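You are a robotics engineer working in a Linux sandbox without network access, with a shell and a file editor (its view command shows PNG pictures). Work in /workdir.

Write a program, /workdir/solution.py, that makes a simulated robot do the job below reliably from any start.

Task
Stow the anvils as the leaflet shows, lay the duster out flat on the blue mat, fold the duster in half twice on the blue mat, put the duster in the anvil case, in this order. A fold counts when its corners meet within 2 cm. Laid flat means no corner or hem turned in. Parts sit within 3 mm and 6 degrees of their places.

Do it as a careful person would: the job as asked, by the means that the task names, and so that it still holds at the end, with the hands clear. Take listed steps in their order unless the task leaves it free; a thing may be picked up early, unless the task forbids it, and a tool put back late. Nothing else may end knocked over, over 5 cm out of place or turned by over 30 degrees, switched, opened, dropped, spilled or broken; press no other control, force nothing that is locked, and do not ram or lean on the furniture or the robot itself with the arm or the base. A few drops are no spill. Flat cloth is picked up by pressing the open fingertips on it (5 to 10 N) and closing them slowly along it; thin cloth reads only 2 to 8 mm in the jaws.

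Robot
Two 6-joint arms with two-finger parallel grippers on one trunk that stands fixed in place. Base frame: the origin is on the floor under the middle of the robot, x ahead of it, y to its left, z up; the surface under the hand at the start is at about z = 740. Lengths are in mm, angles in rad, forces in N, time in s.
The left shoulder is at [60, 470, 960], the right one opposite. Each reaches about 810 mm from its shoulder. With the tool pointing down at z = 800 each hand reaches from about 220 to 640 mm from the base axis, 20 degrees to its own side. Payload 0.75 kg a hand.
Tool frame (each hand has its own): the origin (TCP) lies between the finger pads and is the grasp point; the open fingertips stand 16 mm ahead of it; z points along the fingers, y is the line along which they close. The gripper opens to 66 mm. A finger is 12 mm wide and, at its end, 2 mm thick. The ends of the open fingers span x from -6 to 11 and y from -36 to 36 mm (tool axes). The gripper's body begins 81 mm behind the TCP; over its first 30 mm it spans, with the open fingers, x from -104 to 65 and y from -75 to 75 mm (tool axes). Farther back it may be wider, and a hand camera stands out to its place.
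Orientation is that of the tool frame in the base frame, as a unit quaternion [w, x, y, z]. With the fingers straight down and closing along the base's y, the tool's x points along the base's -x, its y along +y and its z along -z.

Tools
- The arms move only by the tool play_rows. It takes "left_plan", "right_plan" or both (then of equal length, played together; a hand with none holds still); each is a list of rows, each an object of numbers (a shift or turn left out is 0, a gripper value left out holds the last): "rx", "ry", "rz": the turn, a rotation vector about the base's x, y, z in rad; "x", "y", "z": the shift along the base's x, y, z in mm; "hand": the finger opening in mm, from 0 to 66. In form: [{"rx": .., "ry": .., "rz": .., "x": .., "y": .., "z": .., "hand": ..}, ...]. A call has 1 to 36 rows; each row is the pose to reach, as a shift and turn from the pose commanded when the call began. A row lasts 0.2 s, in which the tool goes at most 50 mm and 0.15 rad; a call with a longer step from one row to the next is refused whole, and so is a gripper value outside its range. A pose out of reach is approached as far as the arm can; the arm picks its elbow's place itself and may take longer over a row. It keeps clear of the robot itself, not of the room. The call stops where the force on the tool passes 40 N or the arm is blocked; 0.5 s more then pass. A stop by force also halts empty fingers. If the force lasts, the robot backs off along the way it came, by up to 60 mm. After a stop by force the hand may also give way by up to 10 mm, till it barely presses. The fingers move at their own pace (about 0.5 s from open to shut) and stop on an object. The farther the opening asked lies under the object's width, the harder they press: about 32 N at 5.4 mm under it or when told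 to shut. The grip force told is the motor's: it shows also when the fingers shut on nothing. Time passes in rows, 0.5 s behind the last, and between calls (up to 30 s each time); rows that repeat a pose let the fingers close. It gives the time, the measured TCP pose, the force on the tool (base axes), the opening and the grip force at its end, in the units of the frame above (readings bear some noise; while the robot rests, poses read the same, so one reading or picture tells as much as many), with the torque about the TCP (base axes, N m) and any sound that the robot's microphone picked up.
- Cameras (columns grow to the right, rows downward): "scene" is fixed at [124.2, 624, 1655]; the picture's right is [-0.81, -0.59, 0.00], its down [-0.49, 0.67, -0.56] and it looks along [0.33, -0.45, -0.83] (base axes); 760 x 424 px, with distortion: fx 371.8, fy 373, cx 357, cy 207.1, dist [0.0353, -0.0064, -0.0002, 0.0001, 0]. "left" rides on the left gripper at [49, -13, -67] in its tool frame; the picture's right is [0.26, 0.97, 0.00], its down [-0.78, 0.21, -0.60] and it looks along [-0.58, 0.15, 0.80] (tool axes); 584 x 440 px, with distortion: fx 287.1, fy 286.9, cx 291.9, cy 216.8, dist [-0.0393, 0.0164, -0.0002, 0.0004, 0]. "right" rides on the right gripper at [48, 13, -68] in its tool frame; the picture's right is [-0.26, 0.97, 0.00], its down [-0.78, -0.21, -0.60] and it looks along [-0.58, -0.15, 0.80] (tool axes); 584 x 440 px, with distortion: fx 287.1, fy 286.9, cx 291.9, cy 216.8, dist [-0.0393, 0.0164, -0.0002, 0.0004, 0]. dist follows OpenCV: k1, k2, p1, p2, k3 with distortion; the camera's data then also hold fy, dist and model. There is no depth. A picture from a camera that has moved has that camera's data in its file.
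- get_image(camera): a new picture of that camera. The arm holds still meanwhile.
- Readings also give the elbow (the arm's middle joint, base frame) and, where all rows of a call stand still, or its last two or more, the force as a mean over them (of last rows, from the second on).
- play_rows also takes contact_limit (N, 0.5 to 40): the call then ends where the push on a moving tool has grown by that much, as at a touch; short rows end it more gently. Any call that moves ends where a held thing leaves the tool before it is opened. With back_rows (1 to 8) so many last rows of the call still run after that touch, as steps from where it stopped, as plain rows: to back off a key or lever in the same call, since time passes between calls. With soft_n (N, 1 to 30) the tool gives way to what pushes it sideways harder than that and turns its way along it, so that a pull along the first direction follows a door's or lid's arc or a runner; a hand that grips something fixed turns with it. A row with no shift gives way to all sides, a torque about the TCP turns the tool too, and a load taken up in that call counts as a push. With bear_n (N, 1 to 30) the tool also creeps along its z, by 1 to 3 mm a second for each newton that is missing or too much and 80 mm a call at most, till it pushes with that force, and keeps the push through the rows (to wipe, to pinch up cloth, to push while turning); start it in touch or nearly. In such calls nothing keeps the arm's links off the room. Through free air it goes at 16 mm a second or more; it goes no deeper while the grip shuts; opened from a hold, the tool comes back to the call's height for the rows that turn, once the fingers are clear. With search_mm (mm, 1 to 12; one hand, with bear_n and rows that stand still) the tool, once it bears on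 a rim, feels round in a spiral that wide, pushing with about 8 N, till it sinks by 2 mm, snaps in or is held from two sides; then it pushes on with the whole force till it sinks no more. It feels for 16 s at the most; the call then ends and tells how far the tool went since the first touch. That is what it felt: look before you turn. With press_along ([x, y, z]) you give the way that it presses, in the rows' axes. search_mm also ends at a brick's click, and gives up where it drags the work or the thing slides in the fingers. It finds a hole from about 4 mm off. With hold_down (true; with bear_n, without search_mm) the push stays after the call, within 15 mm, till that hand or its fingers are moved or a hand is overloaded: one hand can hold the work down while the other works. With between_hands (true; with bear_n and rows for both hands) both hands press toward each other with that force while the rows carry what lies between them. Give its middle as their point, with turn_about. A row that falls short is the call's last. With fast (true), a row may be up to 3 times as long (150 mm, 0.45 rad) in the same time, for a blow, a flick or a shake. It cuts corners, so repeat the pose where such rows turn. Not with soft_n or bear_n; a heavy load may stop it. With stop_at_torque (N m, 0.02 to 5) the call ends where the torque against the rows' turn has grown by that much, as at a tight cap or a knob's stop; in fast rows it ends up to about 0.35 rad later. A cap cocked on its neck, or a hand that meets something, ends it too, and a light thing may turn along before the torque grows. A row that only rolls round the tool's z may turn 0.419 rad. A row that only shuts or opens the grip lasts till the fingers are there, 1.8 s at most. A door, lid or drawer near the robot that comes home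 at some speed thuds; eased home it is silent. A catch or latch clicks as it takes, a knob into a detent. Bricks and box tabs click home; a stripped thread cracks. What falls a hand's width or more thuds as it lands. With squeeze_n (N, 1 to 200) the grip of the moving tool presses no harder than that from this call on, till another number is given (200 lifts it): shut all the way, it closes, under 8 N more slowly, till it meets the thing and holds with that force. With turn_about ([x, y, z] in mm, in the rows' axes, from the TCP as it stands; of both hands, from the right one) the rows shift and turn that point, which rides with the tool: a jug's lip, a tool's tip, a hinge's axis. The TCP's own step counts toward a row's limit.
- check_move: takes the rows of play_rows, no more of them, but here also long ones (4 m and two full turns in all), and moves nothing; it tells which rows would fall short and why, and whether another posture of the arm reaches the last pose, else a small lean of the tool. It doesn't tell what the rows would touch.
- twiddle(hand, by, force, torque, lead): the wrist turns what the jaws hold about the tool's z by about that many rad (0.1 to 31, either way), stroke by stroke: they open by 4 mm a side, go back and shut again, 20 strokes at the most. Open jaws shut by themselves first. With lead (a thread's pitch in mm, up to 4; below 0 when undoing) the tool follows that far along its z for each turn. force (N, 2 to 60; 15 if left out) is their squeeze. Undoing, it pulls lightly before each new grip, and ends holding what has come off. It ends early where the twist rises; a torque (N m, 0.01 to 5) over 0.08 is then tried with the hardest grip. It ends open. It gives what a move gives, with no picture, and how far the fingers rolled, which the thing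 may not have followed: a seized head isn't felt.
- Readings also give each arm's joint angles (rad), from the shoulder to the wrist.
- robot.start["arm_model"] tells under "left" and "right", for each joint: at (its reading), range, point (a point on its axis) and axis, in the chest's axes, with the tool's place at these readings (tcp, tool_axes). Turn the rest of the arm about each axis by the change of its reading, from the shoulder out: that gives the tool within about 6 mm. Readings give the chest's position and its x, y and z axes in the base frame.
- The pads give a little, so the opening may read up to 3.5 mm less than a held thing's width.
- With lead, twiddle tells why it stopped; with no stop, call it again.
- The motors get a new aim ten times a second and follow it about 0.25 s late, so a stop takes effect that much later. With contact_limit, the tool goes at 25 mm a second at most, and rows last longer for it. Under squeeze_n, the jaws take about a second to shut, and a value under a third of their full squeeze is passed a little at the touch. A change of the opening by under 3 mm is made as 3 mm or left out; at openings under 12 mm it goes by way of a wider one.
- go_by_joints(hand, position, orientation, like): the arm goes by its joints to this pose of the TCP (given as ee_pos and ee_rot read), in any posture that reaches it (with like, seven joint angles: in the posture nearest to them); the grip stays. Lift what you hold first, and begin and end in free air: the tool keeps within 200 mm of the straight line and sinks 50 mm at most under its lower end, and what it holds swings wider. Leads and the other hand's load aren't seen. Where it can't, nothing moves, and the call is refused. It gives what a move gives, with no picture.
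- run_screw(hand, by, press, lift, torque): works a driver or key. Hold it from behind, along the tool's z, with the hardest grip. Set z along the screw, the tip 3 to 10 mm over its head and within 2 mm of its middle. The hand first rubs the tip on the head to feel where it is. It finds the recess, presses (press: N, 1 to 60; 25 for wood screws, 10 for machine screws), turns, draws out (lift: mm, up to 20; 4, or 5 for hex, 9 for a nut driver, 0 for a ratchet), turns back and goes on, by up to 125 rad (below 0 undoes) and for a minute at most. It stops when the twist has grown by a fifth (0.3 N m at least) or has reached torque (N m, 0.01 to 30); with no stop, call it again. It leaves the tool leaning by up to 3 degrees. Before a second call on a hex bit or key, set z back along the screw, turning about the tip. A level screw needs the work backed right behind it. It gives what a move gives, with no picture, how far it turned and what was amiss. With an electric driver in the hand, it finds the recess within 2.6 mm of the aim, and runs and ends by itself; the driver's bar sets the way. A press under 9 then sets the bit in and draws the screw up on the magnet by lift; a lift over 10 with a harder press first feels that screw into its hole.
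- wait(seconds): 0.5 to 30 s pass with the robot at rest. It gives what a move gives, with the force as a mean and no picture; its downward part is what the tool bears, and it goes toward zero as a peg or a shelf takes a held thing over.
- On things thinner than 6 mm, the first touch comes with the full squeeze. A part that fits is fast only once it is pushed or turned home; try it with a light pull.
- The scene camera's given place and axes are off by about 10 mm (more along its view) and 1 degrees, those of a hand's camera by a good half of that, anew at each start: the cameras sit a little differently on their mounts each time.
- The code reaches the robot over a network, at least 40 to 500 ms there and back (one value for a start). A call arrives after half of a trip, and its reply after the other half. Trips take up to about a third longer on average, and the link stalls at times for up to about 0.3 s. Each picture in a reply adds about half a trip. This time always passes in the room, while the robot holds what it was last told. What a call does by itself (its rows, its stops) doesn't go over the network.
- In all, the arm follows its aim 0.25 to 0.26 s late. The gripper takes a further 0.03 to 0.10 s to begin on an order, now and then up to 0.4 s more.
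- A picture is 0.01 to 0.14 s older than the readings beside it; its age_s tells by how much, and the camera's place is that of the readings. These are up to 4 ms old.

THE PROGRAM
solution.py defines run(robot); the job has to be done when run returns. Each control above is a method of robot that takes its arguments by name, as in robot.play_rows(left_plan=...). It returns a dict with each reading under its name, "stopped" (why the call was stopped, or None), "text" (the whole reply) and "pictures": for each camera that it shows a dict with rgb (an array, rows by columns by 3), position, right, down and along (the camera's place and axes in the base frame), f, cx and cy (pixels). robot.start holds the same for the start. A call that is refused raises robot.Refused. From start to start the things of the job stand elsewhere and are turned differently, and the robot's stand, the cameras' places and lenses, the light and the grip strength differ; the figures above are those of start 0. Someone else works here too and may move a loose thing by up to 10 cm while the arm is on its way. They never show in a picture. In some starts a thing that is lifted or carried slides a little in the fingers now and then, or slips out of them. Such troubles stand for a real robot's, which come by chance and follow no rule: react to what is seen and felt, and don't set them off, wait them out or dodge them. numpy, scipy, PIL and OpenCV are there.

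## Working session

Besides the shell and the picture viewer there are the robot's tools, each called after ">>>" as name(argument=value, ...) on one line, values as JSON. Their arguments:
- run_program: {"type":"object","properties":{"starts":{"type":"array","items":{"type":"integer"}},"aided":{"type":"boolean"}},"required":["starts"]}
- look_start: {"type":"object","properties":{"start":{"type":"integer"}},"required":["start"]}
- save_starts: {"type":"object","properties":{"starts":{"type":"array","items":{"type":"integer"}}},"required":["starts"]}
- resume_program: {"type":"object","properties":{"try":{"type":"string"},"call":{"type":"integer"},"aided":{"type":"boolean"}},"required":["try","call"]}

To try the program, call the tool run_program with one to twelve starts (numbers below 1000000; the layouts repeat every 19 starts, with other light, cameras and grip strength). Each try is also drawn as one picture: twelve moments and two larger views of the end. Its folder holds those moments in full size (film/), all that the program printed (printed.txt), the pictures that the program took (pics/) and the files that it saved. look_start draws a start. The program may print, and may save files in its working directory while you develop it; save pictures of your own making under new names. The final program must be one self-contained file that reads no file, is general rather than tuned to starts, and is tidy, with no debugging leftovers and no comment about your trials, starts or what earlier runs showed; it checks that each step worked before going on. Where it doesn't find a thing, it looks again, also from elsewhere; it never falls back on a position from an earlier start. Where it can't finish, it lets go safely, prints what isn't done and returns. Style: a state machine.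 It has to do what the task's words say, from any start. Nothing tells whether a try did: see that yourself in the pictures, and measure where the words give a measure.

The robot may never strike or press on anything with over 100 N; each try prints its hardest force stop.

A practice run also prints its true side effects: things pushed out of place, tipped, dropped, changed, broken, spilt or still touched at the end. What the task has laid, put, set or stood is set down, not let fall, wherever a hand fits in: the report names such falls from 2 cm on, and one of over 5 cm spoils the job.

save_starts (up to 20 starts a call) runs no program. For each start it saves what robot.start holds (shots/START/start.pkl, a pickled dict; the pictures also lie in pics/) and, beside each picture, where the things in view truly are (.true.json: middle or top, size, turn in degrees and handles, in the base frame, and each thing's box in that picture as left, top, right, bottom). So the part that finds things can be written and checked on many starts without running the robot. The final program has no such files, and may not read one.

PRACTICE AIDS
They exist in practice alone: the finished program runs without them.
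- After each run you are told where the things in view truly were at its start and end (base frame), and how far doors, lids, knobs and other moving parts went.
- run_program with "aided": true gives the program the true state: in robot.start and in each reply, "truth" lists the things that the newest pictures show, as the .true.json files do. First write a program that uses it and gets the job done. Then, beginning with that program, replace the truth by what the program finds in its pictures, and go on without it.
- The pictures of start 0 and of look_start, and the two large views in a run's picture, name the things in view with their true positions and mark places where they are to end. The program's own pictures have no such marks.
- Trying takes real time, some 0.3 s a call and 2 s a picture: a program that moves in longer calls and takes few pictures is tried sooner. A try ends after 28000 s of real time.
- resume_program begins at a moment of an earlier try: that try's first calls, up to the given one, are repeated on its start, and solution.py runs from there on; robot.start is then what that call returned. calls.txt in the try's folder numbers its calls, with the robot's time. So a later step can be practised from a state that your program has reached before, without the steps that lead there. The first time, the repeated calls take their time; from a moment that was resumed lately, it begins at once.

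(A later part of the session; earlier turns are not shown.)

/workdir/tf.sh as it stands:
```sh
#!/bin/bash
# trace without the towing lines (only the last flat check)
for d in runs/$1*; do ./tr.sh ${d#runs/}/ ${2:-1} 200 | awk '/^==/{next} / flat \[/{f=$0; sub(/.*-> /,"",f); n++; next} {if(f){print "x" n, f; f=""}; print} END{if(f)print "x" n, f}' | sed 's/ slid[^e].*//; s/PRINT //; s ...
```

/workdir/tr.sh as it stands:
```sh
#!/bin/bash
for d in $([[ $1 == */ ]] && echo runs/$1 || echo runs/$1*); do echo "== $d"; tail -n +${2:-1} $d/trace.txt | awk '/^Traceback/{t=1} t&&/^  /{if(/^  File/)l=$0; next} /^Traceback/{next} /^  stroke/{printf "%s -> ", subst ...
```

```bash
cd /workdir; cat src/40_rig.py; cat src/25_outline.py; cat src/55_tow.py
```

```text
class Rig:
    """Moves the hands to true poses and takes calibrated pictures."""

    def __init__(self, robot):
        self.robot = robot
        self.calibration = Calibration(robot.start)
        self.arms = self.calibration.arms
        self.white = {}
        self.matched = 0

    def picture(self, camera):
        view = View(self.robot.get_image(camera=camera)["pictures"][camera], self.white.get(camera))
        self.white[camera] = view.white
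        return view

    def look(self, arm):
        view = self.picture(arm.side)
        self.matched = self.calibration.update(arm.side, view)
        return view

    def take(self, reply):
        for arm in self.arms.values():
            arm.read(reply)
        return reply

    def wait(self, seconds):
        self.take(self.robot.wait(seconds=seconds))

    def play(self, paths, gaps=None, **options):
        """Play equally long lists of joint readings, by arm."""
        steps, last = [], {arm: arm.aim for arm in paths}
        for index, readings in enumerate(zip(*paths.values())):
            aims = {arm: arm.command(joints) for arm, joints in zip(paths, readings)}
            parts = 1 + int(max(rows_between(last[arm], aims[arm], 48, 0.145) for arm in paths))
            for share in np.arange(1, parts + 1) / parts:
                poses = {arm: between(last[arm], aims[arm], share) for arm in paths}
                steps.append((poses, gaps[index] if np.ndim(gaps) else gaps))
            last = aims
        for first in range(0, len(steps), 36):
            plans = {arm.side + "_plan": [] for arm in paths}
            for poses, gap in steps[first : first + 36]:
                for arm, (place, axes) in poses.items():
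                    change = np.r_[place - arm.aim[0], turn_of(axes @ arm.aim[1].T)]
                    row = dict(zip(("x", "y", "z", "rx", "ry", "rz"), change.tolist()))
                    if gap is not None:
                        row["hand"] = float(gap)
                    plans[arm.side + "_plan"].append(row)
            reply = self.take(self.robot.play_rows(**plans, **options))
            if reply["stopped"] or "out of reach" in reply["text"]:
                for arm in paths:
                    arm.lose_aim()
                reason = reply["stopped"] or "a move fell short"
                raise Slip(reason) if "left the tool" in reason else Hitch(reason)
            for arm in paths:
                arm.aim = poses[arm]

    @staticmethod
    def shares(rows):
        """How much of a move is done after each row: steady, then easing to a stop."""
        steps = np.r_[np.ones(max(0, int(np.ceil(rows - 1.0)))), 0.65, 0.3, 0.1]
        return np.cumsum(steps) / steps.sum()

    def swing(self, goals, gap=None):
        """Go to joint readings, by arm, with all joints turning evenly."""
        rows = 0.0
        for arm, joints in goals.items():
            poses = [arm.pose(stage) for stage in np.linspace(arm.goal, joints, 9)]
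            rows = max(rows, *(8 * rows_between(*pair, 38, 0.12) for pair in zip(poses, poses[1:])))
        shares = np.r_[0.3 / max(rows, 1.0) * 0.6, self.shares(rows)]
        paths = {arm: arm.goal + np.outer(shares, goals[arm] - arm.goal) for arm in goals}
        self.play(paths, gap)

    def room(self, readings, gap=50.0, as_read=False):
        """How near the arms are to each other at readings, by arm."""
        (first, radii), (second, others) = (arm.body(readings[arm], gap, as_read) for arm in readings)
        return (cdist(first, second) - radii[:, None] - others).min()

    def clearance(self, plan):
        """How near the arms come to each other on a list of swings, at each of their stages."""
        now, gaps = {arm: arm.goal for arm in self.arms.values()}, []
        for goals in plan:
            for stage in zip(*(np.linspace(now[arm], goals.get(arm, now[arm]), 12) for arm in now)):
                gaps.append(self.room(dict(zip(now, stage))))
            now.update(goals)
        return np.array(gaps)

    def apart(self, holds):
        """Two holds, with the hands leaned to their sides till the robot takes them to be clear."""
        for lean in np.arange(0, 21, 4) * DEG:
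            leaned = {
                arm: (point, turn([-lean * arm.sign, 0, 0]) @ axes) for arm, (point, axes) in holds.items()
            }
            if self.room(self.readings(leaned), 4.0, as_read=True) > 28:
                break
        return leaned

    def rest(self, arm):
        """The readings at which an arm is out of the other's way."""
        point = np.array([320.0, 300 * arm.sign, 1030.0])
        return arm.solve(*arm.tip_pose(point, tool_axes(-0.6 * arm.sign)))

    def go(self, goals, gap=None):
        """Swing to readings, by arm, in an order that keeps the arms clear of each other."""
        plans = [[goals]]
        for aside in (False, True):
            for first, second in (self.arms.values(), reversed(self.arms.values())):
                turns = [{arm: goals[arm]} for arm in (first, second) if arm in goals]
                plans.append([{second: self.rest(second)}] * aside + turns)

        def crowding(plan):
            return (np.maximum(48 - self.clearance(plan), 0) ** 2).sum() + 10 * (len(plan) - 1)

        plan = min(plans, key=crowding) if crowding([goals]) else [goals]
        gaps = self.clearance(plan)
        if gaps[-1] < 8 or gaps.min() < min(30, gaps[0] - 4, gaps[-1] - 4):
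            raise Hitch("the arms are in each other's way")
        for step in plan:
            self.swing(step, gap)
        for arm, joints in goals.items():
            if not arm.aim_known:
                self.take_aim(arm, joints)

    def line(self, goals, gap=None, step=20.0, **options):
        """Go straight to true poses, by arm, by at most step a row."""
        starts = {arm: arm.pose(arm.goal) for arm in goals}
        shares = self.shares(max(rows_between(starts[arm], goals[arm], step, 0.08) for arm in goals))
        poses = {arm: [between(starts[arm], goals[arm], share) for share in shares] for arm in goals}
        self.follow(poses, gap, **options)

    def follow(self, poses, gaps=None, **options):
        """Play equally long lists of true poses, by arm."""
        paths = {}
        for arm in poses:
            path = [arm.goal]
            for pose in poses[arm]:
                path.append(arm.solve(*pose, seed=path[-1]))
                if path[-1] is None:
                    raise Hitch(f"a pose is out of the {arm.side} arm's reach")
            paths[arm] = path[1:]
        self.play(paths, gaps, **options)

    def grip(self, arms, gaps, **options):
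        """Move only the fingers, one opening a row."""
        self.play({arm: [arm.goal] * len(gaps) for arm in arms}, gaps, **options)

    def take_aim(self, arm, joints):
        """Go to readings in free air by an absolute command, so that the command is known."""
        place, axes = arm.command(joints)
        reply = self.robot.go_by_joints(
            hand=arm.side,
            position=place.tolist(),
            orientation=np.roll(Rotation.from_matrix(axes).as_quat(), 1).tolist(),
            like=np.insert(joints, 2, 0.0).tolist(),
        )
        arm.aim, arm.aim_known = (place, axes), True
        if self.take(reply)["stopped"]:
            arm.lose_aim()

    @staticmethod
    def readings(holds):
        """The joint readings for holds, by arm: points for the fingertips with the tools' axes."""
        goals = {arm: arm.solve(*arm.tip_pose(*hold)) for arm, hold in holds.items()}
        if any(joints is None for joints in goals.values()):
            raise Hitch("a hold is out of reach")
        return goals

    def reach(self, holds, gap=None):
        self.go(self.readings(holds), gap)

    def park(self, *arms):
        goals = {arm: self.rest(arm) for arm in arms}
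        if any(abs(arm.goal - joints).max() > 0.01 for arm, joints in goals.items()):
            self.go(goals, OPEN)

    def carry(self, *stages, step=20.0, gap=None):
        """Lead the fingertips through a list of holds, from the first, at which they are."""
        legs = [
            1e-6 + max(rows_between(start[arm], end[arm], step, 0.09) for arm in start)
            for start, end in zip(stages, stages[1:])
        ]
        ends, poses = np.cumsum(legs), {arm: [] for arm in stages[0]}
        for done in self.shares(ends[-1]) * ends[-1]:
            leg = min(np.searchsorted(ends, done), len(legs) - 1)
            share = 1 - (ends[leg] - done) / legs[leg]
            for arm, path in poses.items():
                path.append(arm.tip_pose(*between(stages[leg][arm], stages[leg + 1][arm], share)))
        self.follow(poses, gap)

    def lift(self, holds, step=10.0):
        """Stop pressing, and go straight to holds."""
        for arm in holds:
            arm.press = 0.0
        self.line({arm: arm.tip_pose(*hold) for arm, hold in holds.items()}, step=step)

    def rise(self, arms, height, step=20.0):
        """Move the hands straight up; a stretched arm leans its tool to do so."""
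        holds = {}
        for arm in arms:
            arm.press = 0.0
            place, axes = arm.pose(arm.goal)
            holds[arm] = (place + axes @ TIP, axes)
        self.carry(holds, moved(holds, UP * height), step=step)

    def touch(self, holds, force):
        """Lower the fingertips to holds on a surface, till they press on it with this force."""

        def pose(arm, height):
            return arm.tip_pose(*moved(holds, UP * height)[arm])

        for arm in holds:
            arm.press = 2.0
        self.line({arm: pose(arm, 2.0) for arm in holds}, step=10)
        for height in (1.0, 0.0, -1.0, -2.0, -3.0):
            lacks = {arm: force + Arm.FRICTION - arm.force[2] for arm in holds}
            weak = [arm for arm in holds if lacks[arm] > 1]
            if not weak:
                break
            for arm in weak:
                arm.press += min(lacks[arm], force + 2)
            self.follow({arm: [pose(arm, height)] for arm in weak})


class Outline:
    """The duster's outline on a level surface, pieced together from views on a 1 mm grid."""

    def __init__(self, mat, z):
        spans = np.arange(BENCH_FRONT - 6, 290), np.arange(BENCH_RIGHT, 480), [z]
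        self.grid = to_base(mat, np.dstack(np.meshgrid(*spans)))
        self.cloth = np.zeros(self.grid.shape[:2], bool)
        self.range = np.full(self.cloth.shape, np.inf)
        self.points, self.hidden, self.area = np.zeros((0, 3)), np.zeros(0, bool), 0.0

    def add(self, view):
        """Take from a view the cells that no view has shown from about as near."""
        pixels = view.project(self.grid)
        distance = length(self.grid - view.place)
        fresh = view.shows(pixels) & (distance < 0.7 * self.range)
        yellow = sample(ndimage.binary_opening(view.has(YELLOW)).astype(np.float32), pixels)
        self.cloth[fresh], self.range[fresh] = yellow[fresh] > 0.5, distance[fresh]
        mask = cv2.morphologyEx(self.cloth.astype(np.uint8), cv2.MORPH_CLOSE, np.ones((3, 3)))
        loops = cv2.findContours(mask, cv2.RETR_EXTERNAL, cv2.CHAIN_APPROX_NONE)[0]
        if loops:
            loop = max(loops, key=cv2.contourArea)
            cells = loop[:, 0, 1], loop[:, 0, 0]
            self.points, self.area = self.grid[cells], cv2.contourArea(loop)
            self.ranges = ndimage.minimum_filter(self.range, 5)[cells]
            self.hidden = ndimage.maximum_filter(np.isinf(self.range), 5)[cells]
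        return self

    def middle(self):
        return (self.points.min(axis=0) + self.points.max(axis=0)) / 2

    def yaw(self):
        return wrap(cv2.minAreaRect(np.float32(self.points[:, :2]))[2] * DEG, np.pi / 2)

    def depth(self, point):
        """How far a point lies inside the outline."""
        return cv2.pointPolygonTest(np.float32(self.points[::3, :2]), point[:2].tolist(), True)

    def corner(self, way):
        """The corner that lies farthest along a way, with what the picture's blur takes off it."""
        out = self.points @ way
        tip = out > out.max() - 1.5
        if self.hidden[tip].any():
            raise Hitch("a corner of the duster is hidden")
        return self.points[tip].mean(axis=0) + way * (1.0 + self.ranges[tip].mean() / 250)

    def corners(self):
        """The far left, near left, near right and far right corner."""
        angles = self.yaw() + np.arange(45, 360, 90) * DEG
        return np.array([self.corner(toward(angle)) for angle in angles])

    def edge(self, point, way):
        """Where the line through a point leaves the outline along a way."""
        offsets = self.points[~self.hidden] - point
        on_line = abs(offsets @ np.cross(way, UP)) < 8
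        if not on_line.any():
            raise Hitch("an edge of the duster is hidden")
        return point + way * (offsets[on_line] @ way).max()


# ---------------------------------------------------------------- the duster


def square_depth(points, half):
    """How far complex points lie inside a square about the origin."""
    return half - np.maximum(abs(points.real), abs(points.imag))


class Towing:
    """Plans strokes of a pressed fingertip that tow the open duster to a place on the mat.

    Points are complex numbers in the mat's frame; a pose is the cloth's middle and its turn.
    """

    # A towed cloth swings round like a trailer; this is its radius of gyration under friction.
    GYRATION = 108.0
    STEP, MOST_STEPS, MOST_STROKES, BEAM = 10.0, 24, 5, 80
    NORMALS = np.repeat(1j ** np.arange(4), 5)
    HEMS = NORMALS * (1 + 1j * np.tile(np.linspace(-1, 1, 5), 4)) * CLOTH / 2
    CORNERS = HEMS[::5]

    def __init__(self, places, goal):
        self.mat = places.mat
        self.arms = list(places.arms.values())
        self.shoulders = self.number([arm.shoulder for arm in self.arms])
        self.goal = self.number(goal) + self.CORNERS * np.exp(-1j * self.mat[2])
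        moves = np.array([
            (1j**side * (1 + 1j * share) * (CLOTH / 2 - inset), np.exp(1j * angle * DEG))
            for side, share, inset, angle in product(
                range(4), (-1, -0.6, -0.3, 0, 0.3, 0.6), (9, 20), range(0, 360, 6)
            )
            if inset > 10 or share == -1
        ])  # fmt: skip
        ahead = ((self.CORNERS - moves[:, :1]) / moves[:, 1:]).real.max(axis=1)
        self.spots, self.ways = moves[ahead < 55].T[..., None]
        # Towed by a hem instead of a corner, the cloth is sheared; it rucks along one diagonal.
        off_corner = abs(self.spots - self.CORNERS).min(axis=1, keepdims=True) / 45
        self.shear = np.minimum(off_corner, abs(self.spots.real + self.spots.imag) / 113) ** 4

    def number(self, points):
        return to_own(self.mat, points) @ [1, 1j, 0]

    def point(self, number):
        return to_base(self.mat, (number.real, number.imag, MAT_TOP))

    def miss(self, middle, spin):
        """How far the farthest corner is from its goal."""
        return abs(middle + spin * self.CORNERS - self.goal).max(axis=-1, keepdims=True)

    def risk(self, before, after, tip, way):
        """How likely a step from one pose to another is to ruck the cloth."""
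        old, new = (middle + spin * self.HEMS for middle, spin in (before, after))
        normals = after[1] * self.NORMALS
        # What lies ahead of the fingertip is pushed, and may roll under.
        pushed = np.maximum(((new - tip) / way).real.max(axis=1) - 26, 0) / 20
        # A leading hem climbs the mat's edge only at a slant, and catches on the mat's corners.
        climbs = (square_depth(old, MAT_HALF) < 0) & (square_depth(new, MAT_HALF) >= 0)
        leads = ((new - old) / normals).real > 0
        slant = abs(np.where(abs(new.real) > abs(new.imag), normals.imag, normals.real))
        caught = climbs * leads * np.maximum(0.45 - slant, 0) / 0.05
        posts = self.CORNERS * 2 * MAT_HALF / CLOTH
        covered = [square_depth((posts - middle) / spin, CLOTH / 2) for middle, spin in (before, after)]
        swept = np.maximum(np.diff(np.clip(covered, -18, 4), axis=0)[0], 0) + (abs(covered[1]) < 12)
        astray = np.maximum(np.maximum(new.imag, -new.real - 20) - MAT_HALF, 0).max(axis=1) / 3
        askew = np.maximum(abs(np.angle(after[1][:, 0])) - 0.6, 0) / 0.03
        return (askew**2 + pushed**2 + (caught**2).sum(axis=1) + 0.5 * swept.sum(axis=1) + astray**2)[:, None]

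    def strokes(self, middle, spin, cost, move):
        """Tow from poses by moves; yields after each step who goes on, their poses and costs."""
        spot, way = self.spots[move], spin * self.ways[move]
        tip = middle + spin * spot
        able = (abs(tip - self.shoulders) < 700) & (square_depth(tip, MAT_HALF) > 5.5)
        cost = cost + 3 + 2 * (square_depth(spot, CLOTH / 2) < 10)
        index = np.arange(len(move))
        for _ in range(self.MOST_STEPS):
            # A hand that leans out to reach far can only be drawn back.
            reach = np.maximum(abs(tip - self.shoulders), 590)
            tip = tip + self.STEP * way
            able = able & (abs(tip - self.shoulders) < reach) & (cost < 300)
            index, able, middle, spin, cost, spot, way, tip = (
                each[able.any(axis=1)] for each in (index, able, middle, spin, cost, spot, way, tip)
            )
            lever = (np.conj(spin * spot) * way).imag
            before = middle, spin
            spin = spin * np.exp(1j * self.STEP * lever / (abs(spot) ** 2 + self.GYRATION**2))
            middle = tip - spin * spot
            cost = cost + 0.1 + self.shear[move[index]] + self.risk(before, (middle, spin), tip, way)
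            arm = np.where(able, abs(tip - self.shoulders), np.inf).argmin(axis=1)
            yield index, middle, spin, cost, np.c_[arm, tip]

    def first_stroke(self, place, outline):
        """The arm, start and end of the first of the strokes that lead to the goal most safely."""
        middle = np.full((1, 1), self.number(place))
        spin = np.full((1, 1), np.exp(1j * (place[2] - self.mat[2])))
        starts = (middle + spin * self.spots)[:, 0]
        move = np.flatnonzero([outline.depth(self.point(start)) > 5 for start in starts])
        pose, cost, first, options = 0 * move, np.zeros((1, 1)), None, []
        for _ in range(self.MOST_STROKES):
            steps = self.strokes(middle[pose], spin[pose], cost[pose], move)
            index, middle, spin, cost, ends = map(np.concatenate, zip(*steps))
            if not len(index):
                break
            first = np.c_[ends, starts[move[index]]] if first is None else first[pose[index]]
            miss = np.maximum(self.miss(middle, spin) - 5, 0)
            options.append(((cost + miss).min(), first[(cost + miss).argmin()]))
            order = np.argsort((cost + 0.12 * miss)[:, 0])
            cells = np.round(np.c_[middle / 25, np.angle(spin) / 0.1])[order]
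            best = order[np.sort(np.unique(cells.view(float), axis=0, return_index=True)[1])[: self.BEAM]]
            pose, move = np.reshape(np.meshgrid(best, np.arange(len(self.spots))), (2, -1))
        if not options:
            return None
        arm, end, start = min(options, key=lambda option: option[0])[1]
        return self.arms[int(arm.real)], self.point(start), self.point(end)
```

```bash
cd /workdir; cat src/50_anvilwork.py
```

```text
# ---------------------------------------------------------------- stowing the anvils


class AnvilStates:
    """The states that stow the anvils, with the left hand. Each returns the next state."""

    # Where the hand looks for anvils, in the case's frame; the first three cover their usual places.
    LOOKOUTS = (
        (-235, -40), (-235, 110), (-145, 190), (-200, -170), (-110, 0), (-240, 250),
        (-60, 200), (-90, -170), (-250, 30), (-160, 290),
    )  # fmt: skip
    # How far above the underside of each head the fingertips take hold; the vee is held by its cheeks.
    GRIP_HEIGHT = {"flat": 4.5, "vee": 13.5, "ball": 4.0, "spot": 4.0}
    CARRY_HEIGHT = BLOCK_TOP + 62
    STEEPEST_TILT = 56 * DEG

    def __init__(self, rig, then):
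        self.rig, self.then = rig, then
        self.arm, self.places = rig.arms["left"], rig.calibration
        self.loose = self.places.empty_holes
        self.sightings = {}
        self.held = None
        self.lookouts = []
        self.plan_search()

    # Looking.

    def plan_search(self, around=None):
        """List places to look from, with whether to look for a fallen anvil too."""
        points = [to_base(self.places.case, (x, y, 940.0)) for x, y in self.LOOKOUTS]
        first = [(point, False) for point in points[:3]]
        if around is not None:
            above = np.array([np.clip(around[0] - 45, 275, 520), around[1] + 10, 915.0])
            points.sort(key=lambda point: length(point - above))
            first = [(above, True)]
        self.lookouts = first + [(point, True) for point in points]

    def busy_spots(self, view):
        """Points on bench, mat and felt near which a view shows short edges."""
        spans = np.arange(-264, 90, 1.5), np.arange(-260, 330, 1.5), [0.0]
        grid = to_base(self.places.case, np.dstack(np.meshgrid(*spans)))
        grid[..., 2] = self.places.surface(grid)
        heads, height = grid + UP * 28, view.place[2] - BENCH - 30
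        pixels = view.project(heads)
        shown = view.shows(pixels) & (length(heads - view.place) < 1.45 * height + 40)
        edged = shown & (length(sample(view.grain(1.5 * view.focal[0] / height), pixels)) > 0.35)
        busy = shown & (ndimage.uniform_filter(1.0 * edged, 33) > 0.03) & (grid[..., 2] < BLOCK_TOP)
        return list(grid[4::16, ::16][busy[4::16, ::16]])

    def sight(self, fallen, also_at=()):
        """Note the loose anvils that the hand's camera shows now."""
        view = self.rig.look(self.arm)
        spots = self.busy_spots(view) + list(also_at)
        for name, anvil in seek(view, self.loose, spots, self.loose[:1] * fallen).items():
            if anvil.score > (0.26 if anvil.lean < 0.1 else 0.2):
                self.sightings[name] = anvil

    def look_at_held(self):
        """The held anvil as it sits in the fingers now, which may have let it slide."""
        view = self.rig.look(self.arm)
        anvil = expected = self.held.carried(ORIGIN, view.tool)
        ray, axle = unit(anvil.middle - view.place), view.tool[1][:, 1]
        for depths, pitches, reach, step in (
            (np.arange(-6, 11, 2), np.arange(-16, 17, 4), 9, 0.9),
            (np.arange(-2, 2.1, 1), np.arange(-3, 3.1, 1.5), 2, 0.3),
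        ):
            tries = (anvil.changed(ray * by, axle * pitch * DEG) for by in depths for pitch in pitches)
            anvil = max(
                (each.matched(view, reach, step, held=True) for each in tries),
                key=lambda each: each.score - 0.25 * length(each.axes[:, 2] - expected.axes[:, 2]),
            )
        if anvil.score > 0.14:
            self.held = anvil.carried(view.tool, ORIGIN)

    # Planning.

    def seat(self, name):
        """An anvil as the leaflet shows it in the case."""
        hole = to_base(self.places.case, (HOLE_X, HOLE_Y[name], BLOCK_TOP))
        return Anvil(name, hole, turn(UP * self.places.case[2]))

    def posture_at_hole(self, name):
        """The tool's yaw and the least tilt with which it reaches an anvil's hole."""
        above = self.seat(name).place + UP * 40
        yaw = self.places.case[2] if name == "vee" else self.arm.bearing(above)
        tilts = np.arange(8, 40) * DEG
        spares = [self.arm.spare(above, tool_axes(yaw, tilt)) for tilt in tilts]
        return yaw, np.interp(14, spares, tilts)

    def distance_to_things(self, points):
        """How far points are from the case and from the anvils other than the one in turn."""
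        own = to_own(self.places.case, points)
        distances = [box_distance(own, *box) for box in CASE_BOXES]
        others = [self.sightings[name] for name in self.loose[1:] if name in self.sightings]
        for anvil in others + [self.seat(name) for name in HOLE_Y if name not in self.loose]:
            own = (points - anvil.place) @ anvil.axes
            beyond = own[:, 2] - np.clip(own[:, 2], -SHANK, anvil.shape.points[:, 2].max())
            distances.append(np.hypot(np.maximum(length(own[:, :2]) - anvil.shape.radius, 0), beyond))
        return np.min(distances, axis=0)

    def room(self, pose, gap):
        """How much room the hand has at a pose; below 0 if it can't be there."""
        joints = self.arm.solve(*pose)
        if not Arm.at_ease(joints) or self.arm.solve(pose[0] + UP * 100, pose[1], joints) is None:
            return -1.0
        points, radii = self.arm.body(joints, gap)
        to_platform = (box_distance(points, *PLATFORM) - radii).min()
        return min(to_platform / 2 - 4, (self.distance_to_things(points) - radii).min() - 3)

    def grasp_pose(self, anvil, axes):
        """The tool's pose with the middle of its pads on the anvil's head."""
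        if anvil.lean > 0.1:
            ground = self.places.surface(anvil.middle)
            tip = anvil.middle + 6 * axes[:, 2]
            tip[2] = max(tip[2], ground + 7)
        else:
            tip = anvil.place + at_height(6 * axes[:, 2], self.GRIP_HEIGHT[anvil.name])
        return tip - axes @ TIP, axes

    def plan_grasp(self, anvil):
        """The tool's axes and opening that leave most room and suit what comes next."""
        wanted, tilt = self.posture_at_hole(anvil.name)
        yaws, tilts = np.arange(-110, 70, 10) * DEG, [tilt]
        if anvil.lean > 0.1:
            tilt = max(self.STEEPEST_TILT - anvil.lean - 4 * DEG, -38 * DEG)
            tilts = [tilt, 0.0, 20 * DEG]
            if anvil.lean < 3:
                wanted = heading(anvil.axes[:, 2])
                yaws = [wanted, wanted + np.pi]
        elif anvil.name == "vee":
            yaws = heading(anvil.axes[:, 0]) + np.array([0, np.pi])
        options = []
        for yaw, lean, margin in product(yaws, tilts, (22, 12)):
            axes, gap = tool_axes(yaw, lean), 2 * anvil.shape.radius + margin
            room = self.room(self.grasp_pose(anvil, axes), gap)
            if room > 0:
                unwanted = 5 * abs(wrap(yaw - wanted)) + 50 * abs(lean - tilt)
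                options.append((min(room, 18) + 0.55 * margin - unwanted, axes, gap))
        if not options:
            raise GiveUp(f"the hand has no room to take the {anvil.name} anvil")
        return max(options, key=lambda option: option[0])[1:]

    def plan_set_down(self, lean):
        """The tool's pose that sets the held anvil down with this lean, where there is room."""
        own = self.held.axes[:, 2]
        tilt = wrap(np.arctan2(-own[0], -own[2]) - lean)
        options = []
        for x, y, swing in product(range(-180, -29, 50), range(-200, 251, 50), (-0.6, 0.0, 0.6)):
            point = to_base(self.places.case, (x, y, 0.0))
            point[2] = self.places.surface(point)
            yaw = self.arm.bearing(point) + swing + np.pi / 2 * (lean < 0)
            axes = tool_axes(yaw, tilt)
            anvil = self.held.carried(ORIGIN, (np.zeros(3), axes))
            place = Anvil.resting(anvil.name, point, anvil.lean).place - anvil.place
            space = self.distance_to_things(point[None] + UP * 20)[0] - 45
            spare = 60 if lean == 0 else 470 - self.arm.distance(point)
            room = min(self.room((place, axes), OPEN), space, spare, 25)
            options.append((room - 0.02 * abs(self.arm.distance(point) - 430), (place, axes)))
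        room, pose = max(options, key=lambda option: option[0])
        if room < 0:
            raise GiveUp("there is no room to set the anvil down")
        return pose

    # Moving.

    def lift(self):
        """Raise the held anvil till it is clear of the other things."""
        place, axes = self.arm.pose(self.arm.goal)
        height = self.CARRY_HEIGHT - self.held.carried(ORIGIN, (place, axes)).place[2]
        self.rig.line({self.arm: (place + UP * height, axes)}, step=14)
        if self.arm.gap < 12:
            raise Hitch("the anvil has left the fingers")

    def release(self, margin):
        self.rig.grip([self.arm], [min(self.arm.gap + margin, OPEN)] * 2)
        self.held = None
        self.rig.rise([self.arm], 64, step=14)

    def set_down(self):
        """Set the held anvil down on a free place, as nearly upright as this grip allows."""
        arm, rig = self.arm, self.rig
        self.lift()
        self.look_at_held()
        own = self.held.axes[:, 2]
        needed = np.arctan2(-own[0], -own[2])
        lean = 0.0 if -0.7 < needed < self.STEEPEST_TILT else np.sign(needed) * np.pi / 2
        place, axes = self.plan_set_down(lean)
        rig.go({arm: arm.solve(place + UP * 100, axes)})
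        rig.line({arm: (place + UP * 10, axes)}, step=14)
        rig.line({arm: (place - UP, axes)}, step=3)
        where = self.held.carried(ORIGIN, arm.pose()).middle
        self.release(20)
        self.plan_search(where)

    def let_go(self):
        """Free the hand after a hitch; returns the state to go on with."""
        if self.held is not None and self.arm.gap > 12:
            self.set_down()
        else:
            self.held = None
            self.plan_search(self.arm.tip())
            self.rig.rise([self.arm], max(875 - self.arm.tip()[2], 5))
        return self.find_anvil

    # The states.

    def find_anvil(self):
        if not self.loose:
            return self.check_case
        first_round = len(self.loose) == len(HOLE_Y)
        while self.loose[0] not in self.sightings or (
            first_round and self.lookouts and not self.lookouts[0][1]
        ):
            if not self.lookouts:
                raise GiveUp(f"the {self.loose[0]} anvil is nowhere to be seen")
            point, fallen = self.lookouts.pop(0)
            self.rig.reach({self.arm: (point, tool_axes(-0.26, -0.2))}, OPEN)
            self.sight(fallen)
        return self.pick_anvil

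    def pick_anvil(self):
        arm, rig, name = self.arm, self.rig, self.loose[0]
        known = self.sightings.pop(name)
        axes, gap = self.plan_grasp(known)
        place, _ = self.grasp_pose(known, axes)
        rig.go({arm: arm.solve(place + UP * 100, axes)}, OPEN)
        rig.line({arm: (place + UP * 40, axes)})
        self.sight(known.lean > 0.1, [at_height(known.place, self.places.surface(known.place))])
        anvil = self.sightings.get(name)
        if anvil is None or not anvil.agrees_with(known):
            rig.rise([arm], 60)
            return self.find_anvil
        del self.sightings[name]
        rig.line({arm: self.grasp_pose(anvil, axes)}, gap, step=10)
        view = rig.look(arm)
        anvil = anvil.matched(view, 8, 0.5)
        if anvil.score < 0.15:
            raise Hitch(f"the {name} anvil is not between the fingers")
        rig.grip([arm], [0, 0])
        self.held = anvil.carried(view.tool, ORIGIN).centred()
        width = 2 * (VEE_HALF if name == "vee" and anvil.lean < 0.1 else anvil.shape.radius)
        if not -4 < arm.gap - width < 1.5:
            self.release(gap - arm.gap)
            raise Hitch(f"the {name} anvil sits badly in the fingers")
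        return self.insert_anvil if anvil.lean < 0.1 else self.right_anvil

    def right_anvil(self):
        self.set_down()
        return self.find_anvil

    def insert_anvil(self):
        arm, rig, name = self.arm, self.rig, self.loose[0]
        posture = tool_axes(*self.posture_at_hole(name))

        def over_hole(height):
            axes = turn(np.cross(posture @ self.held.axes[:, 2], UP)) @ posture
            return {arm: (self.seat(name).place + UP * height - axes @ self.held.place, axes)}

        def height():
            return self.held.carried(ORIGIN, arm.pose()).place[2] - BLOCK_TOP

        self.lift()
        rig.line(over_hole(self.CARRY_HEIGHT - BLOCK_TOP), step=25)
        rig.line(over_hole(SHANK + 13), step=10)
        self.look_at_held()
        rig.line(over_hole(SHANK + 5), step=4)
        rig.line(over_hole(SHANK - 9), step=3)
        if height() > SHANK - 4.5:
            with suppress(Hitch):  # the search always ends with a stop
                rig.play({arm: [arm.goal] * 3}, bear_n=5, search_mm=5, press_along=[0, 0, -1])
            arm.lose_aim()
            if height() > SHANK - 4.5:
                raise Hitch(f"the {name} anvil doesn't enter its hole")
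        rig.line(over_hole(0.0), step=4)
        self.release(10)
        self.loose.remove(name)
        return self.check_anvil if self.loose else self.check_case

    def check_anvil(self):
        return self.check_seats(list(HOLE_Y)[: list(HOLE_Y).index(self.loose[0])][-1:])

    def check_case(self):
        return self.check_seats(HOLE_Y)

    def check_seats(self, names):
        """Look whether these anvils sit home; one that doesn't is loose again."""
        view = self.rig.look(self.arm)
        self.plan_search()
        for name in names:
            for back in (None, 45, 25):
                if back is not None:
                    point = self.seat(name).place + (-back, 10, 75)
                    self.rig.reach({self.arm: (point, tool_axes(-0.26))}, OPEN)
                    view = self.rig.look(self.arm)
                seat = self.seat(name)
                anvil = seat.refined(view)
                twist = abs(wrap(heading(anvil.axes[:, 0]) - self.places.case[2], np.pi))
                if anvil.score > 0.22 and length(anvil.place - seat.place) < 2.5 and twist < 5 * DEG:
                    break
            else:
                self.loose.insert(0, name)
                self.plan_search(seat.place)
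                if anvil.score > 0.22:
                    self.sightings[name] = anvil
                break
        return self.find_anvil if self.loose else self.then
```

```bash
cd /workdir; ./tf.sh 057 1 130 | head -120
```

```text
layout 0 land=22 crimp=0
x9 104 flat [397 395] 76.5 [447 70] -1 t0 
119 first 37.8 D-A [-4 -9] C-B [-2 -4] 
l [1 32] 7@90 -> 128 first 37.9 D-A [-2 -6] C-B [-6 0] 
 flip 3.1/7 3.9/32 DA-R [-5 -19 -4] [0 -14 -6] CB-R [24 -29] [38 -21]
 freed CDA-B [-14 -8 1] [5 4 23] [-10 13 28] MAX 34
163 second 19.6 [535 37] 4 [-11 -5 3] [22 7 11] [3 10 18] t31 MAX 36 
 hangs 3.1 max 38
183 stowed 20.4 [503 342] 16 [-11 -3 2] [21 19 7] [3 23 15] t39 MAX 39 
layout 1 land=22
x1 9 flat [350 359] 61.9 [494 -353] 1 t1 
14 lift_corner check_flat
x5 55 flat [398 374] 73.8 [460 -190] -8 t13 
r [-109 122] 51@127 -> 61 smooth_duster check_flat
x9 105 flat [398 393] 76.3 [445 -77] -1 t4 
124 first 37.8 D-A [-6 -9] C-B [-4 -9] 
r [29 30] 12@91 -> 134 first 37.6 D-A [1 -9] C-B [-2 1] 
 flip 2.7/26 3.0/4 DA-R [1 -22 23] [-1 -6 15] CB-R [31 -17] [32 -20]
 freed CDA-B [-1 3 2] [26 -0 0] [13 3 2] MAX 27
167 second 19.9 [542 -55] 1 [-3 1 2] [24 -1 0] [9 -5 1] t20 MAX 27 
 hangs 3.8 max 28
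191 stowed 19.9 [483 285] -10 [-1 11 2] [26 -0 0] [13 -3 1] t33 MAX 29 
layout 11
x10 107 flat [398 395] 76.3 [436 70] 0 t0 
124 first 38.0 D-A [-4 -7] C-B [-1 -0] 
l [16 29] 9@89 -> 134 first 38.4 D-A [0 -3] C-B [-6 4] 
 flip 7.8/21 3.3/6 DA-R [-0 -10 21] [-0 -11 -5] CB-R [29 -17] [35 -20]
 freed CDA-B [-6 3 3] [7 10 5] [-20 7 18] MAX 30
165 second 19.0 [521 33] 1 [-4 6 2] [8 14 5] [-6 8 14] t22 MAX 18 
 hangs 3.0 max 36
186 stowed 21.2 [486 334] 0 [3 21 2] [23 34 0] [10 29 15] t42 MAX 41 
layout 14 land=22
x4 43 flat [397 395] 76.0 [426 -121] -7 t1 
l [121 121] 40@77 -> [54] CLOSE {'left case': 8}
 [55] CLOSE {'left case': 7}
x5 56 flat [401 393] 76.0 [446 -93] -0 t3 
73 first 38.0 D-A [-7 -7] C-B [-5 -14] 
r [33 31] 13@92 -> 81 first 37.7 D-A [0 -6] C-B [-4 -1] 
 flip 2.4/33 3.1/34 DA-R [-1 -18 -2] [-0 -9 -3] CB-R [30 -15] [37 -13]
 freed CDA-B [-7 -2 3] [1 -4 21] [-23 3 18] MAX 29
 [111] CLOSE {'left case': 10}
 [112] CLOSE {'left case': 9}
 [113] CLOSE {'left case': 0}
114 second 19.7 [524 -66] 6 [-6 -2 2] [8 -7 13] [-6 -2 15] t25 MAX 18 
 hangs 3.1 max 20
136 stowed 20.2 [477 186] -8 [-6 1 3] [9 -7 11] [-6 3 15] t32 MAX 19 
layout 15
x2 22 flat [397 375] 72.5 [461 -217] -14 t18 
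r [-118 122] 49@124 -> 26 smooth_duster check_flat
x6 64 flat [398 395] 76.3 [446 -70] 0 t0 
81 first 38.1 D-A [-4 -8] C-B [-4 -10] 
r [16 32] 9@92 -> 91 first 37.6 D-A [6 -8] C-B [-0 2] 
 flip 2.7/34 7.5/22 DA-R [5 -14 17] [-2 -13 -7] CB-R [37 -12] [38 -14]
 freed CDA-B [-0 2 2] [-7 -9 0] [-11 -3 23] MAX 26
123 second 18.1 [550 -48] 3 [-0 3 2] [-1 -9 0] [19 2 11] t29 MAX 25 
 hangs 4.8 max 27
144 stowed 21.8 [492 282] -9 [-1 4 3] [17 -14 14] [33 -5 14] t33 MAX 37 
layout 17
x1 9 flat [382 336] 61.7 [499 -343] -11 t1 
14 lift_corner check_flat
x3 35 flat [399 387] 75.7 [459 -211] -24 t12 
r [-113 123] 32@111 -> 41 smooth_duster check_flat
x9 108 flat [395 395] 75.9 [443 -63] -1 t4 
129 first 38.1 D-A [-9 -9] C-B [-6 -15] 
r [37 32] 15@91 -> 139 first 37.5 D-A [-3 -10] C-B [-2 -4] 
 flip 3.1/4 2.7/10 DA-R [3 -26 23] [-1 -3 15] CB-R [21 -33] [38 -17]
 freed CDA-B [-16 -15 0] [-15 -6 42] [-53 13 28] MAX 61
168 second 18.0 [573 -51] 4 [-16 -15 0] [66 30 0] [-41 9 17] t32 MAX 110 
 hangs 5.5 max 105
188 stowed 21.5 [495 293] 13 [-9 -15 2] [60 20 0] [-34 7 17] t40 MAX 96 
layout 2
x6 70 flat [396 396] 76.1 [444 -70] -2 t0 
91 first 37.9 D-A [-5 -7] C-B [-5 -8] 
r [17 30] 9@92 -> 101 first 37.7 D-A [1 -7] C-B [-3 -1] 
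 flip 3.2/21 4.3/21 DA-R [-5 -25 2] [0 -16 -5] CB-R [34 -17] [36 -18]
 freed CDA-B [-1 1 2] [0 -6 14] [-20 3 19] MAX 28
132 second 18.6 [520 -54] 5 [-2 -0 2] [6 -5 8] [-6 3 12] t28 MAX 15 
 hangs 7.5 max 18
153 stowed 19.8 [468 287] -18 [9 10 -7] [16 1 -4] [2 15 2] t36 MAX 21 
layout 4 land=22
x9 112 flat [394 395] 75.6 [443 -61] -0 t0 
134 first 37.8 D-A [-5 -9] C-B [-4 -5] 
r [2 31] 7@91 -> 144 first 38.0 D-A [-0 -7] C-B [-5 1] 
 flip 3.8/33 3.8/33 DA-R [-5 -23 0] [-0 -16 -5] CB-R [31 -19] [36 -20]
 freed CDA-B [-4 1 3] [12 5 15] [-11 8 20] MAX 24
174 second 19.9 [531 -58] 5 [-5 1 2] [19 6 6] [3 5 16] t26 MAX 25 
 hangs 3.3 max 24
195 stowed 19.9 [487 291] 1 [-5 -2 2] [20 -4 4] [2 2 16] t37 MAX 25 
layout 5
x7 77 flat [400 390] 75.7 [446 -86] 0 t6 
96 first 38.3 D-A [-8 -6] C-B [-7 -11] 
r [18 31] 9@92 -> 107 first 37.6 D-A [4 -7] C-B [-2 2] 
 [126] CLOSE {'left case': 7}
 flip 2.9/23 3.2/23 DA-R [1 -22 23] [-1 -15 -4] CB-R [33 -16] [35 -17]
 [130] CLOSE {'left case': 1}
 freed CDA-B [-2 1 2] [2 -3 3] [-20 4 19] MAX 28
 [134] CLOSE {'left case': 8}
 [135] CLOSE {'left case': 0}
 [136] CLOSE {'left case': 9}
136 second 18.0 [525 -65] 3 [-2 1 2] [1 -4 3] [-9 -1 16] t26 MAX 18 
 [147] Hitch in stow_duster: stopped in row 2 (left hand): the force on the tool passed its limit at 40 N (the readings are from a
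147 let_go check_second
150 second 18.1 [525 -65] 3 [-2 1 2] [1 -4 3] [-9 0 16] t26 MAX 18 
 hangs 3.5 max 24
172 stowed 19.1 [475 189] -11 [1 7 2] [3 -0 4] [1 21 17] t36 MAX 27 
layout 6 land=22
x4 49 flat [396 394] 75.9 [425 -116] -6 t1 
l [122 122] 40@84 -> [60] CLOSE {'left case': 9}
x5 63 flat [400 392] 75.8 [439 -93] -2 t4 
83 first 37.6 D-A [-8 -8] C-B [-7 -14] 
r [45 25] 19@88 -> 94 first 37.6 D-A [-0 -6] C-B [-7 -2] 
 flip 2.7/33 3.4/33 DA-R [-2 -18 -3] [-0 -15 -7] CB-R [26 -23] [38 -16]
 freed CDA-B [-12 -7 2] [6 -5 18] [-21 -4 18] MAX 28
 [125] CLOSE {'left case': 0}
126 second 20.5 [527 -76] 2 [-12 -7 2] [13 -9 13] [-7 -9 15] t23 MAX 27 
 hangs 2.7 max 26
148 stowed 20.3 [480 170] -4 [-13 -6 2] [13 -11 9] [-6 -8 15] t31 MAX 27 
layout 8
x7 69 flat [398 396] 76.3 [427 -116] -5 t0 
l [122 122] 40@73 -> [80] CLOSE {'left case': 8}
```

```bash
cd /workdir; ls dev tmp/*.py *.py *.sh; cat dev/rec.py; grep -l RESUMES dev/* *.py *.sh tmp/*.py; sed -n 1,70p src/10_head.py; cat tmp/z2.py
```

```text
calls.py
crop.py
hang.py
last.py
lastpics.py
lp.py
mk.sh
sc.py
show.py
solution.py
tf.sh
tmp/col.py
tmp/e.py
tmp/f1.py
tmp/fing.py
tmp/g.py
tmp/g1.py
tmp/lag.py
tmp/lay.py
tmp/m1.py
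tmp/m2.py
tmp/m3.py
tmp/m4.py
tmp/overview.py
tmp/p.py
tmp/pnp.py
tmp/post.py
tmp/q.py
tmp/q1.py
tmp/reg.py
tmp/resume.py
tmp/s.py
tmp/s1.py
tmp/s2.py
tmp/t.py
tmp/t1.py
tmp/u.py
tmp/w1.py
tmp/z1.py
tmp/z2.py
tmp/z3.py
tmp/z4.py
tmp/z5.py
top.py
tr.sh
x.sh
zoom.py

dev:
a1.py
a2.py
adata.py
base0.py
c0.py
c2.py
c3.py
c4.py
c5.py
c6.py
c7.py
cl.py
dry.py
e1.py
e10.py
e11.py
e12.py
e13.py
e14.py
e15.py
e16.py
e17.py
e18.py
e2.py
e3.py
e4.py
e5.py
e6.py
e7.py
e8.py
e9.py
ed.py
f1.py
full.py
g1.py
hang.py
kin.py
meet.py
mock.py
off.py
outl.py
pin.py
rec.py
res.py
scoop.py
setup.py
skew.py
t1.py
tri.py
util.py


import builtins, pickle, time, traceback
np.set_printoptions(suppress=True, linewidth=200, precision=1)
TRACE = open('trace.txt', 'w')
def note(*a): builtins.print(*a, file=TRACE, flush=True)
class Recorder:
    def __init__(s, robot):
        s._r = robot; s.start = robot.start; s.Refused = robot.Refused; s.last = robot.start
        s.log = [('start', s.pack(robot.start), {})]; s.extra = {}; s.things = {}; s.keep(robot.start)
    def keep(s, r):
        for t in r.get('truth') or []: s.things[t['name']] = t
    def pack(s, r):
        r = dict(r)
        r['pictures'] = {c: {**p, 'rgb': cv2.imencode('.png', p['rgb'])[1]} for c, p in r.get('pictures', {}).items()}
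        return r
    def __getattr__(s, name):
        def call(**kw):
            r = getattr(s._r, name)(**kw); s.last = r; s.keep(r)
            s.log.append((name, s.pack(r), kw))
            odd = [l for l in r['text'].split('\n') if not l.startswith(('left_', 'right_', 'chest', 'clock', 'taken', 'stops so far')) and 'joints allow' not in l]
            if odd and not r['stopped']: note('  [%d]' % (len(s.log) - 1), name, r['stopped'] or odd)
            return r
        return call
    def n(s): return len(s.log) - 1
    def save(s):
        pickle.dump(s.log, open('log.pkl', 'wb')); pickle.dump(s.extra, open('extra.pkl', 'wb'))
REC = None
_update = Calibration.update
def _update2(self, side, view, *a, **k):
    m = _update(self, side, view, *a, **k)
    REC.extra[REC.n()] = dict(side=side, place=view.place, axes=view.axes, tool=view.tool, white=view.white, gap=self.arms[side].gap, matched=m,
                              state=self.state.copy(), spread=self.spread.copy(), mounts=dict(self.mounts), joints=self.arms[side].joints.copy(), holes=list(self.empty_holes),
                              arms={s: dict(aim=a.aim, goal=a.goal.copy(), way=a.way.copy(), aim_known=a.aim_known) for s, a in self.arms.items()})
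    return m
Calibration.update = _update2
def run(robot):
    global REC
    REC = Recorder(robot); t = time.time()
    try: main(REC)
    except Exception: note(traceback.format_exc()); builtins.print(traceback.format_exc()[-40:])
    finally: REC.save()
def _box(x, y, z): return np.array(np.meshgrid(*[np.linspace(*v, 1 + int(np.ceil((v[1] - v[0]) / 14))) for v in (x, y, z)])).reshape(3, -1).T
def body(arm, q, gap):
    p, ax, pv, al = arm.true_chain(q); cy = -13 if arm.side == 'left' else 13
    own = [_box((-35, 35), (-52, 52), (-135, -78)), _box((-104, -35), (-22, 22), (-135, -96)), _box((33, 65), (cy - 16, cy + 16), (-92, -60)), _box((-30, 30), (-30, 30), (-215, -135))]
    own += [np.linspace((4, s * gap / 2, 16), (x, s * (gap / 2 + 42), -78), 8) for s in (-1, 1) for x in (-36, 15)]
    P = np.vstack(own) @ ax.T + p; F = np.vstack([np.linspace(pv[2], pv[4], 14), np.linspace(pv[1], pv[2], 8)[3:]])
    return np.vstack([P, F]), np.r_[np.zeros(len(P)), np.full(len(F), 36)]
def boxdist(P, lo, hi): return length(np.maximum(0, np.maximum(np.array(lo) - P, P - np.array(hi))))
def clearance(cal, Q, gaps):
    from scipy.spatial.distance import cdist
    B = {s: body(a, Q[s], gaps[s]) for s, a in cal.arms.items()}
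    out = {'arms': (cdist(B['left'][0], B['right'][0]) - B['left'][1][:, None] - B['right'][1]).min()}
    for s, (P, r) in B.items():
        out[s + ' platform'] = (boxdist(P, (-300, -700, 0), (200, 700, 830)) - r).min(); O = to_own(cal.case, P)
        out[s + ' case'] = min((boxdist(O, lo, hi) - r).min() for lo, hi in (((-138, -104, 0), (-130, 104, 776)), ((-138, -104, 0), (138, -96, 776)), ((-138, 96, 0), (138, 104, 776)), ((58, -104, 0), (138, 104, 780))))
        out[s + ' leaflet'] = (705 + 0.3 * (P[:, 2] - 740) - P[:, 0] - r).min()
    return out
_play = Rig.play
def _play2(self, paths, gaps=None, **k):
    worst = {}; n = len(next(iter(paths.values())))
    for i in range(n):
        Q = {s: paths[a][i] if a in paths else a.joints for s, a in self.arms.items()}
        G = {s: max(a.gap, np.max(gaps)) if a in paths and gaps is not None else a.gap for s, a in self.arms.items()}
        for key, v in clearance(self.calibration, Q, G).items(): worst[key] = min(v, worst.get(key, 999))
    bad = {key: round(v) for key, v in worst.items() if v < (0.5 if 'case' in key and JOB.duster is None else 10 if 'platform' not in key else 0)}
    if bad and bad != getattr(self, 'bad', 0): note('  [%d] CLOSE' % (REC.n() + 1), bad)
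    self.bad = bad
    return _play(self, paths, gaps, **k)
Rig.play = _play2
dev/full.py
dev/res.py
solution.py
tmp/resume.py
"""Stow four anvils in their case, lay the duster flat, fold it twice and put it in the case.

The job is a state machine (class Job). Under it lie:
  View         one picture of a hand camera, with its colours sorted into classes
  Outline      the duster's outline from above, pieced together from views
  Anvil        an anvil's shape at a pose, which can be fitted to the edges in a view
  Arm          kinematics of one arm, with its errors, sag and friction
  Calibration  a Kalman filter for the arms' errors and the places of mat and case
  Rig          moving and looking
Lengths are in mm, angles in rad, forces in N; places are in the base frame.
"""

from collections import Counter
from contextlib import suppress
from functools import cached_property
from itertools import product

import cv2
import numpy as np
from scipy import ndimage
from scipy.spatial.distance import cdist
from scipy.spatial.transform import Rotation

SIDES = ("left", "right")
DEG = np.pi / 180
UP = np.array([0.0, 0.0, 1.0])
ORIGIN = (np.zeros(3), np.eye(3))

# The gripper, in its tool frame.
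OPEN = 66.0
TIP = np.array([4.0, 0.0, 16.0])
GRIPPER_BOXES = (
    ((-35, -54, -135), (35, 54, -78)),
    ((-104, -22, -135), (-35, 22, -96)),
    ((33, -28, -92), (65, 28, -60)),
    ((-30, -30, -215), (30, 30, -135)),
)
PLATFORM = ((-300, -700, 0), (200, 700, 830))

# The bench and the things on it. The case's own x runs from its front wall to its holes.
BENCH = 740.0
MAT_HALF = 200.0
MAT_TOP = BENCH + 2.0
CASE_BACK, CASE_HALF = 138.0, 104.0
CASE_WALL = 8.0
BLOCK_FRONT = 58.0
BLOCK_TOP = BENCH + 40.0
WALL_TOP = BENCH + 36.0
FELT_TOP = BENCH + 8.0
HOLE_X, HOLE_RADIUS = 100.0, 9.8
HOLE_Y = {"flat": 75.0, "vee": 22.0, "ball": -28.0, "spot": -76.0}
CASE_BOXES = (
    ((-CASE_BACK, -CASE_HALF, 0), (CASE_WALL - CASE_BACK, CASE_HALF, WALL_TOP)),
    ((-CASE_BACK, -CASE_HALF, 0), (CASE_BACK, CASE_WALL - CASE_HALF, WALL_TOP)),
    ((-CASE_BACK, CASE_HALF - CASE_WALL, 0), (CASE_BACK, CASE_HALF, WALL_TOP)),
    ((BLOCK_FRONT, -CASE_HALF, 0), (CASE_BACK, CASE_HALF, BLOCK_TOP)),
)
SHANK, SHANK_RADIUS, VEE_HALF = 24.0, 9.0, 11.7
CLOTH = 283.0
# The bench's front edge and right end, from the middle of the mat.
BENCH_FRONT, BENCH_RIGHT = -230.0, -452.0

# Colour classes of a picture, as bits.
PALE, BLUE, WOOD, FELT, YELLOW, DARK, LIT = 1, 2, 4, 8, 16, 32, 64


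class GiveUp(Exception):
    """The job can't be finished."""


import sys; sys.path.insert(0,'/workdir/dev')
from outl import *
ims=[];lab=[]
for r,ns,o,T in outlines('second',[sys.argv[1]],748):
    if len(sys.argv)>2 and r[9:] not in sys.argv[2:]: continue
    L=load(r); X=extra(r); v=view_of(L,X,ns[0]); p=v.project(o.middle()[None])[0]; im=L[ns[0]][1]['pictures']['left']['rgb']
    im=cv2.getRectSubPix(im,(200,200),tuple(map(float,p))); g=im[...,0].astype(float); m=np.median(g[70:130,70:130]); g=np.clip((g/m-0.3)*270,0,255).astype(np.uint8)
    g=cv2.cvtColor(cv2.resize(g,None,fx=2.5,fy=2.5,interpolation=cv2.INTER_CUBIC),cv2.COLOR_GRAY2RGB)
    for n,q in zip('DCBA',v.project(T)):
        q=((q-p+100)*2.5).astype(int); cv2.circle(g,tuple(map(int,q)),3,(255,0,0),-1); cv2.putText(g,n,(int(q[0])+6,int(q[1])+4),0,0.5,(0,255,0))
    ims.append(g); lab.append(r[9:]); print(r,I(v.place-o.middle()))
sheet(ims,'tmp/a.png',3,lab,1)
```

```bash
cd /workdir; ./tf.sh 057 1 130 | tail -32; for d in runs/057_*; do echo $d $(tail -1 $d/calls.txt | cut -c1-60); done
```

```text
 flip 2.7/33 3.4/33 DA-R [-2 -18 -3] [-0 -15 -7] CB-R [26 -23] [38 -16]
 freed CDA-B [-12 -7 2] [6 -5 18] [-21 -4 18] MAX 28
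 [125] CLOSE {'left case': 0}
126 second 20.5 [527 -76] 2 [-12 -7 2] [13 -9 13] [-7 -9 15] t23 MAX 27 
 hangs 2.7 max 26
148 stowed 20.3 [480 170] -4 [-13 -6 2] [13 -11 9] [-6 -8 15] t31 MAX 27 
layout 8
x7 69 flat [398 396] 76.3 [427 -116] -5 t0 
l [122 122] 40@73 -> [80] CLOSE {'left case': 8}
 [81] CLOSE {'left case': 7}
 [82] CLOSE {'left case': 9}
x10 103 flat [401 392] 75.8 [450 -82] -2 t6 
122 first 38.1 D-A [-3 -7] C-B [-3 -4] 
r [1 30] 7@92 -> 131 first 38.1 D-A [0 -6] C-B [-4 -0] 
 [152] CLOSE {'left case': 8}
 flip 2.4/20 4.4/21 DA-R [-4 -21 -1] [-0 -12 -5] CB-R [35 -23] [38 -23]
 [156] CLOSE {'left case': 2}
 freed CDA-B [-2 -0 2] [5 7 14] [-21 18 19] MAX 34
 [160] CLOSE {'left case': 9}
 [161] CLOSE {'left case': 0}
162 second 18.8 [532 -67] 6 [-2 -1 2] [10 6 10] [-7 13 16] t26 MAX 22 
 hangs 4.0 max 21
183 stowed 20.1 [487 197] -2 [-1 3 2] [13 4 6] [-5 9 15] t34 MAX 21 
layout 9 land=22 crimp=0
x7 86 flat [399 396] 76.3 [440 -74] -1 t1 
105 first 38.0 D-A [-3 -9] C-B [-2 -6] 
r [0 30] 7@91 -> 115 first 37.8 D-A [3 -8] C-B [-2 0] 
 flip 2.4/33 3.7/10 DA-R [3 -15 24] [-0 -18 -2] CB-R [37 -15] [39 -16]
 freed CDA-B [-1 1 2] [27 -4 0] [-15 -4 19] MAX 46
149 second 20.0 [533 -54] 4 [-4 0 2] [24 -6 0] [-2 -7 18] t29 MAX 32 
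 hangs 3.3 max 29
169 stowed 20.2 [491 287] -14 [-1 8 2] [28 -5 0] [6 1 19] t39 MAX 32 
runs/057_start0 188 348.1 s play_rows
runs/057_start1 196 340.8 s play_rows
runs/057_start11 191 357.8 s play_rows
runs/057_start14 142 258.5 s play_rows
runs/057_start15 149 278.6 s play_rows
runs/057_start17 193 403.6 s play_rows
runs/057_start2 158 355.6 s play_rows
runs/057_start4 200 390.1 s play_rows
runs/057_start5 177 368.2 s play_rows
runs/057_start6 153 273.6 s play_rows
runs/057_start8 186 390.0 s play_rows
runs/057_start9 173 307.7 s play_rows
```

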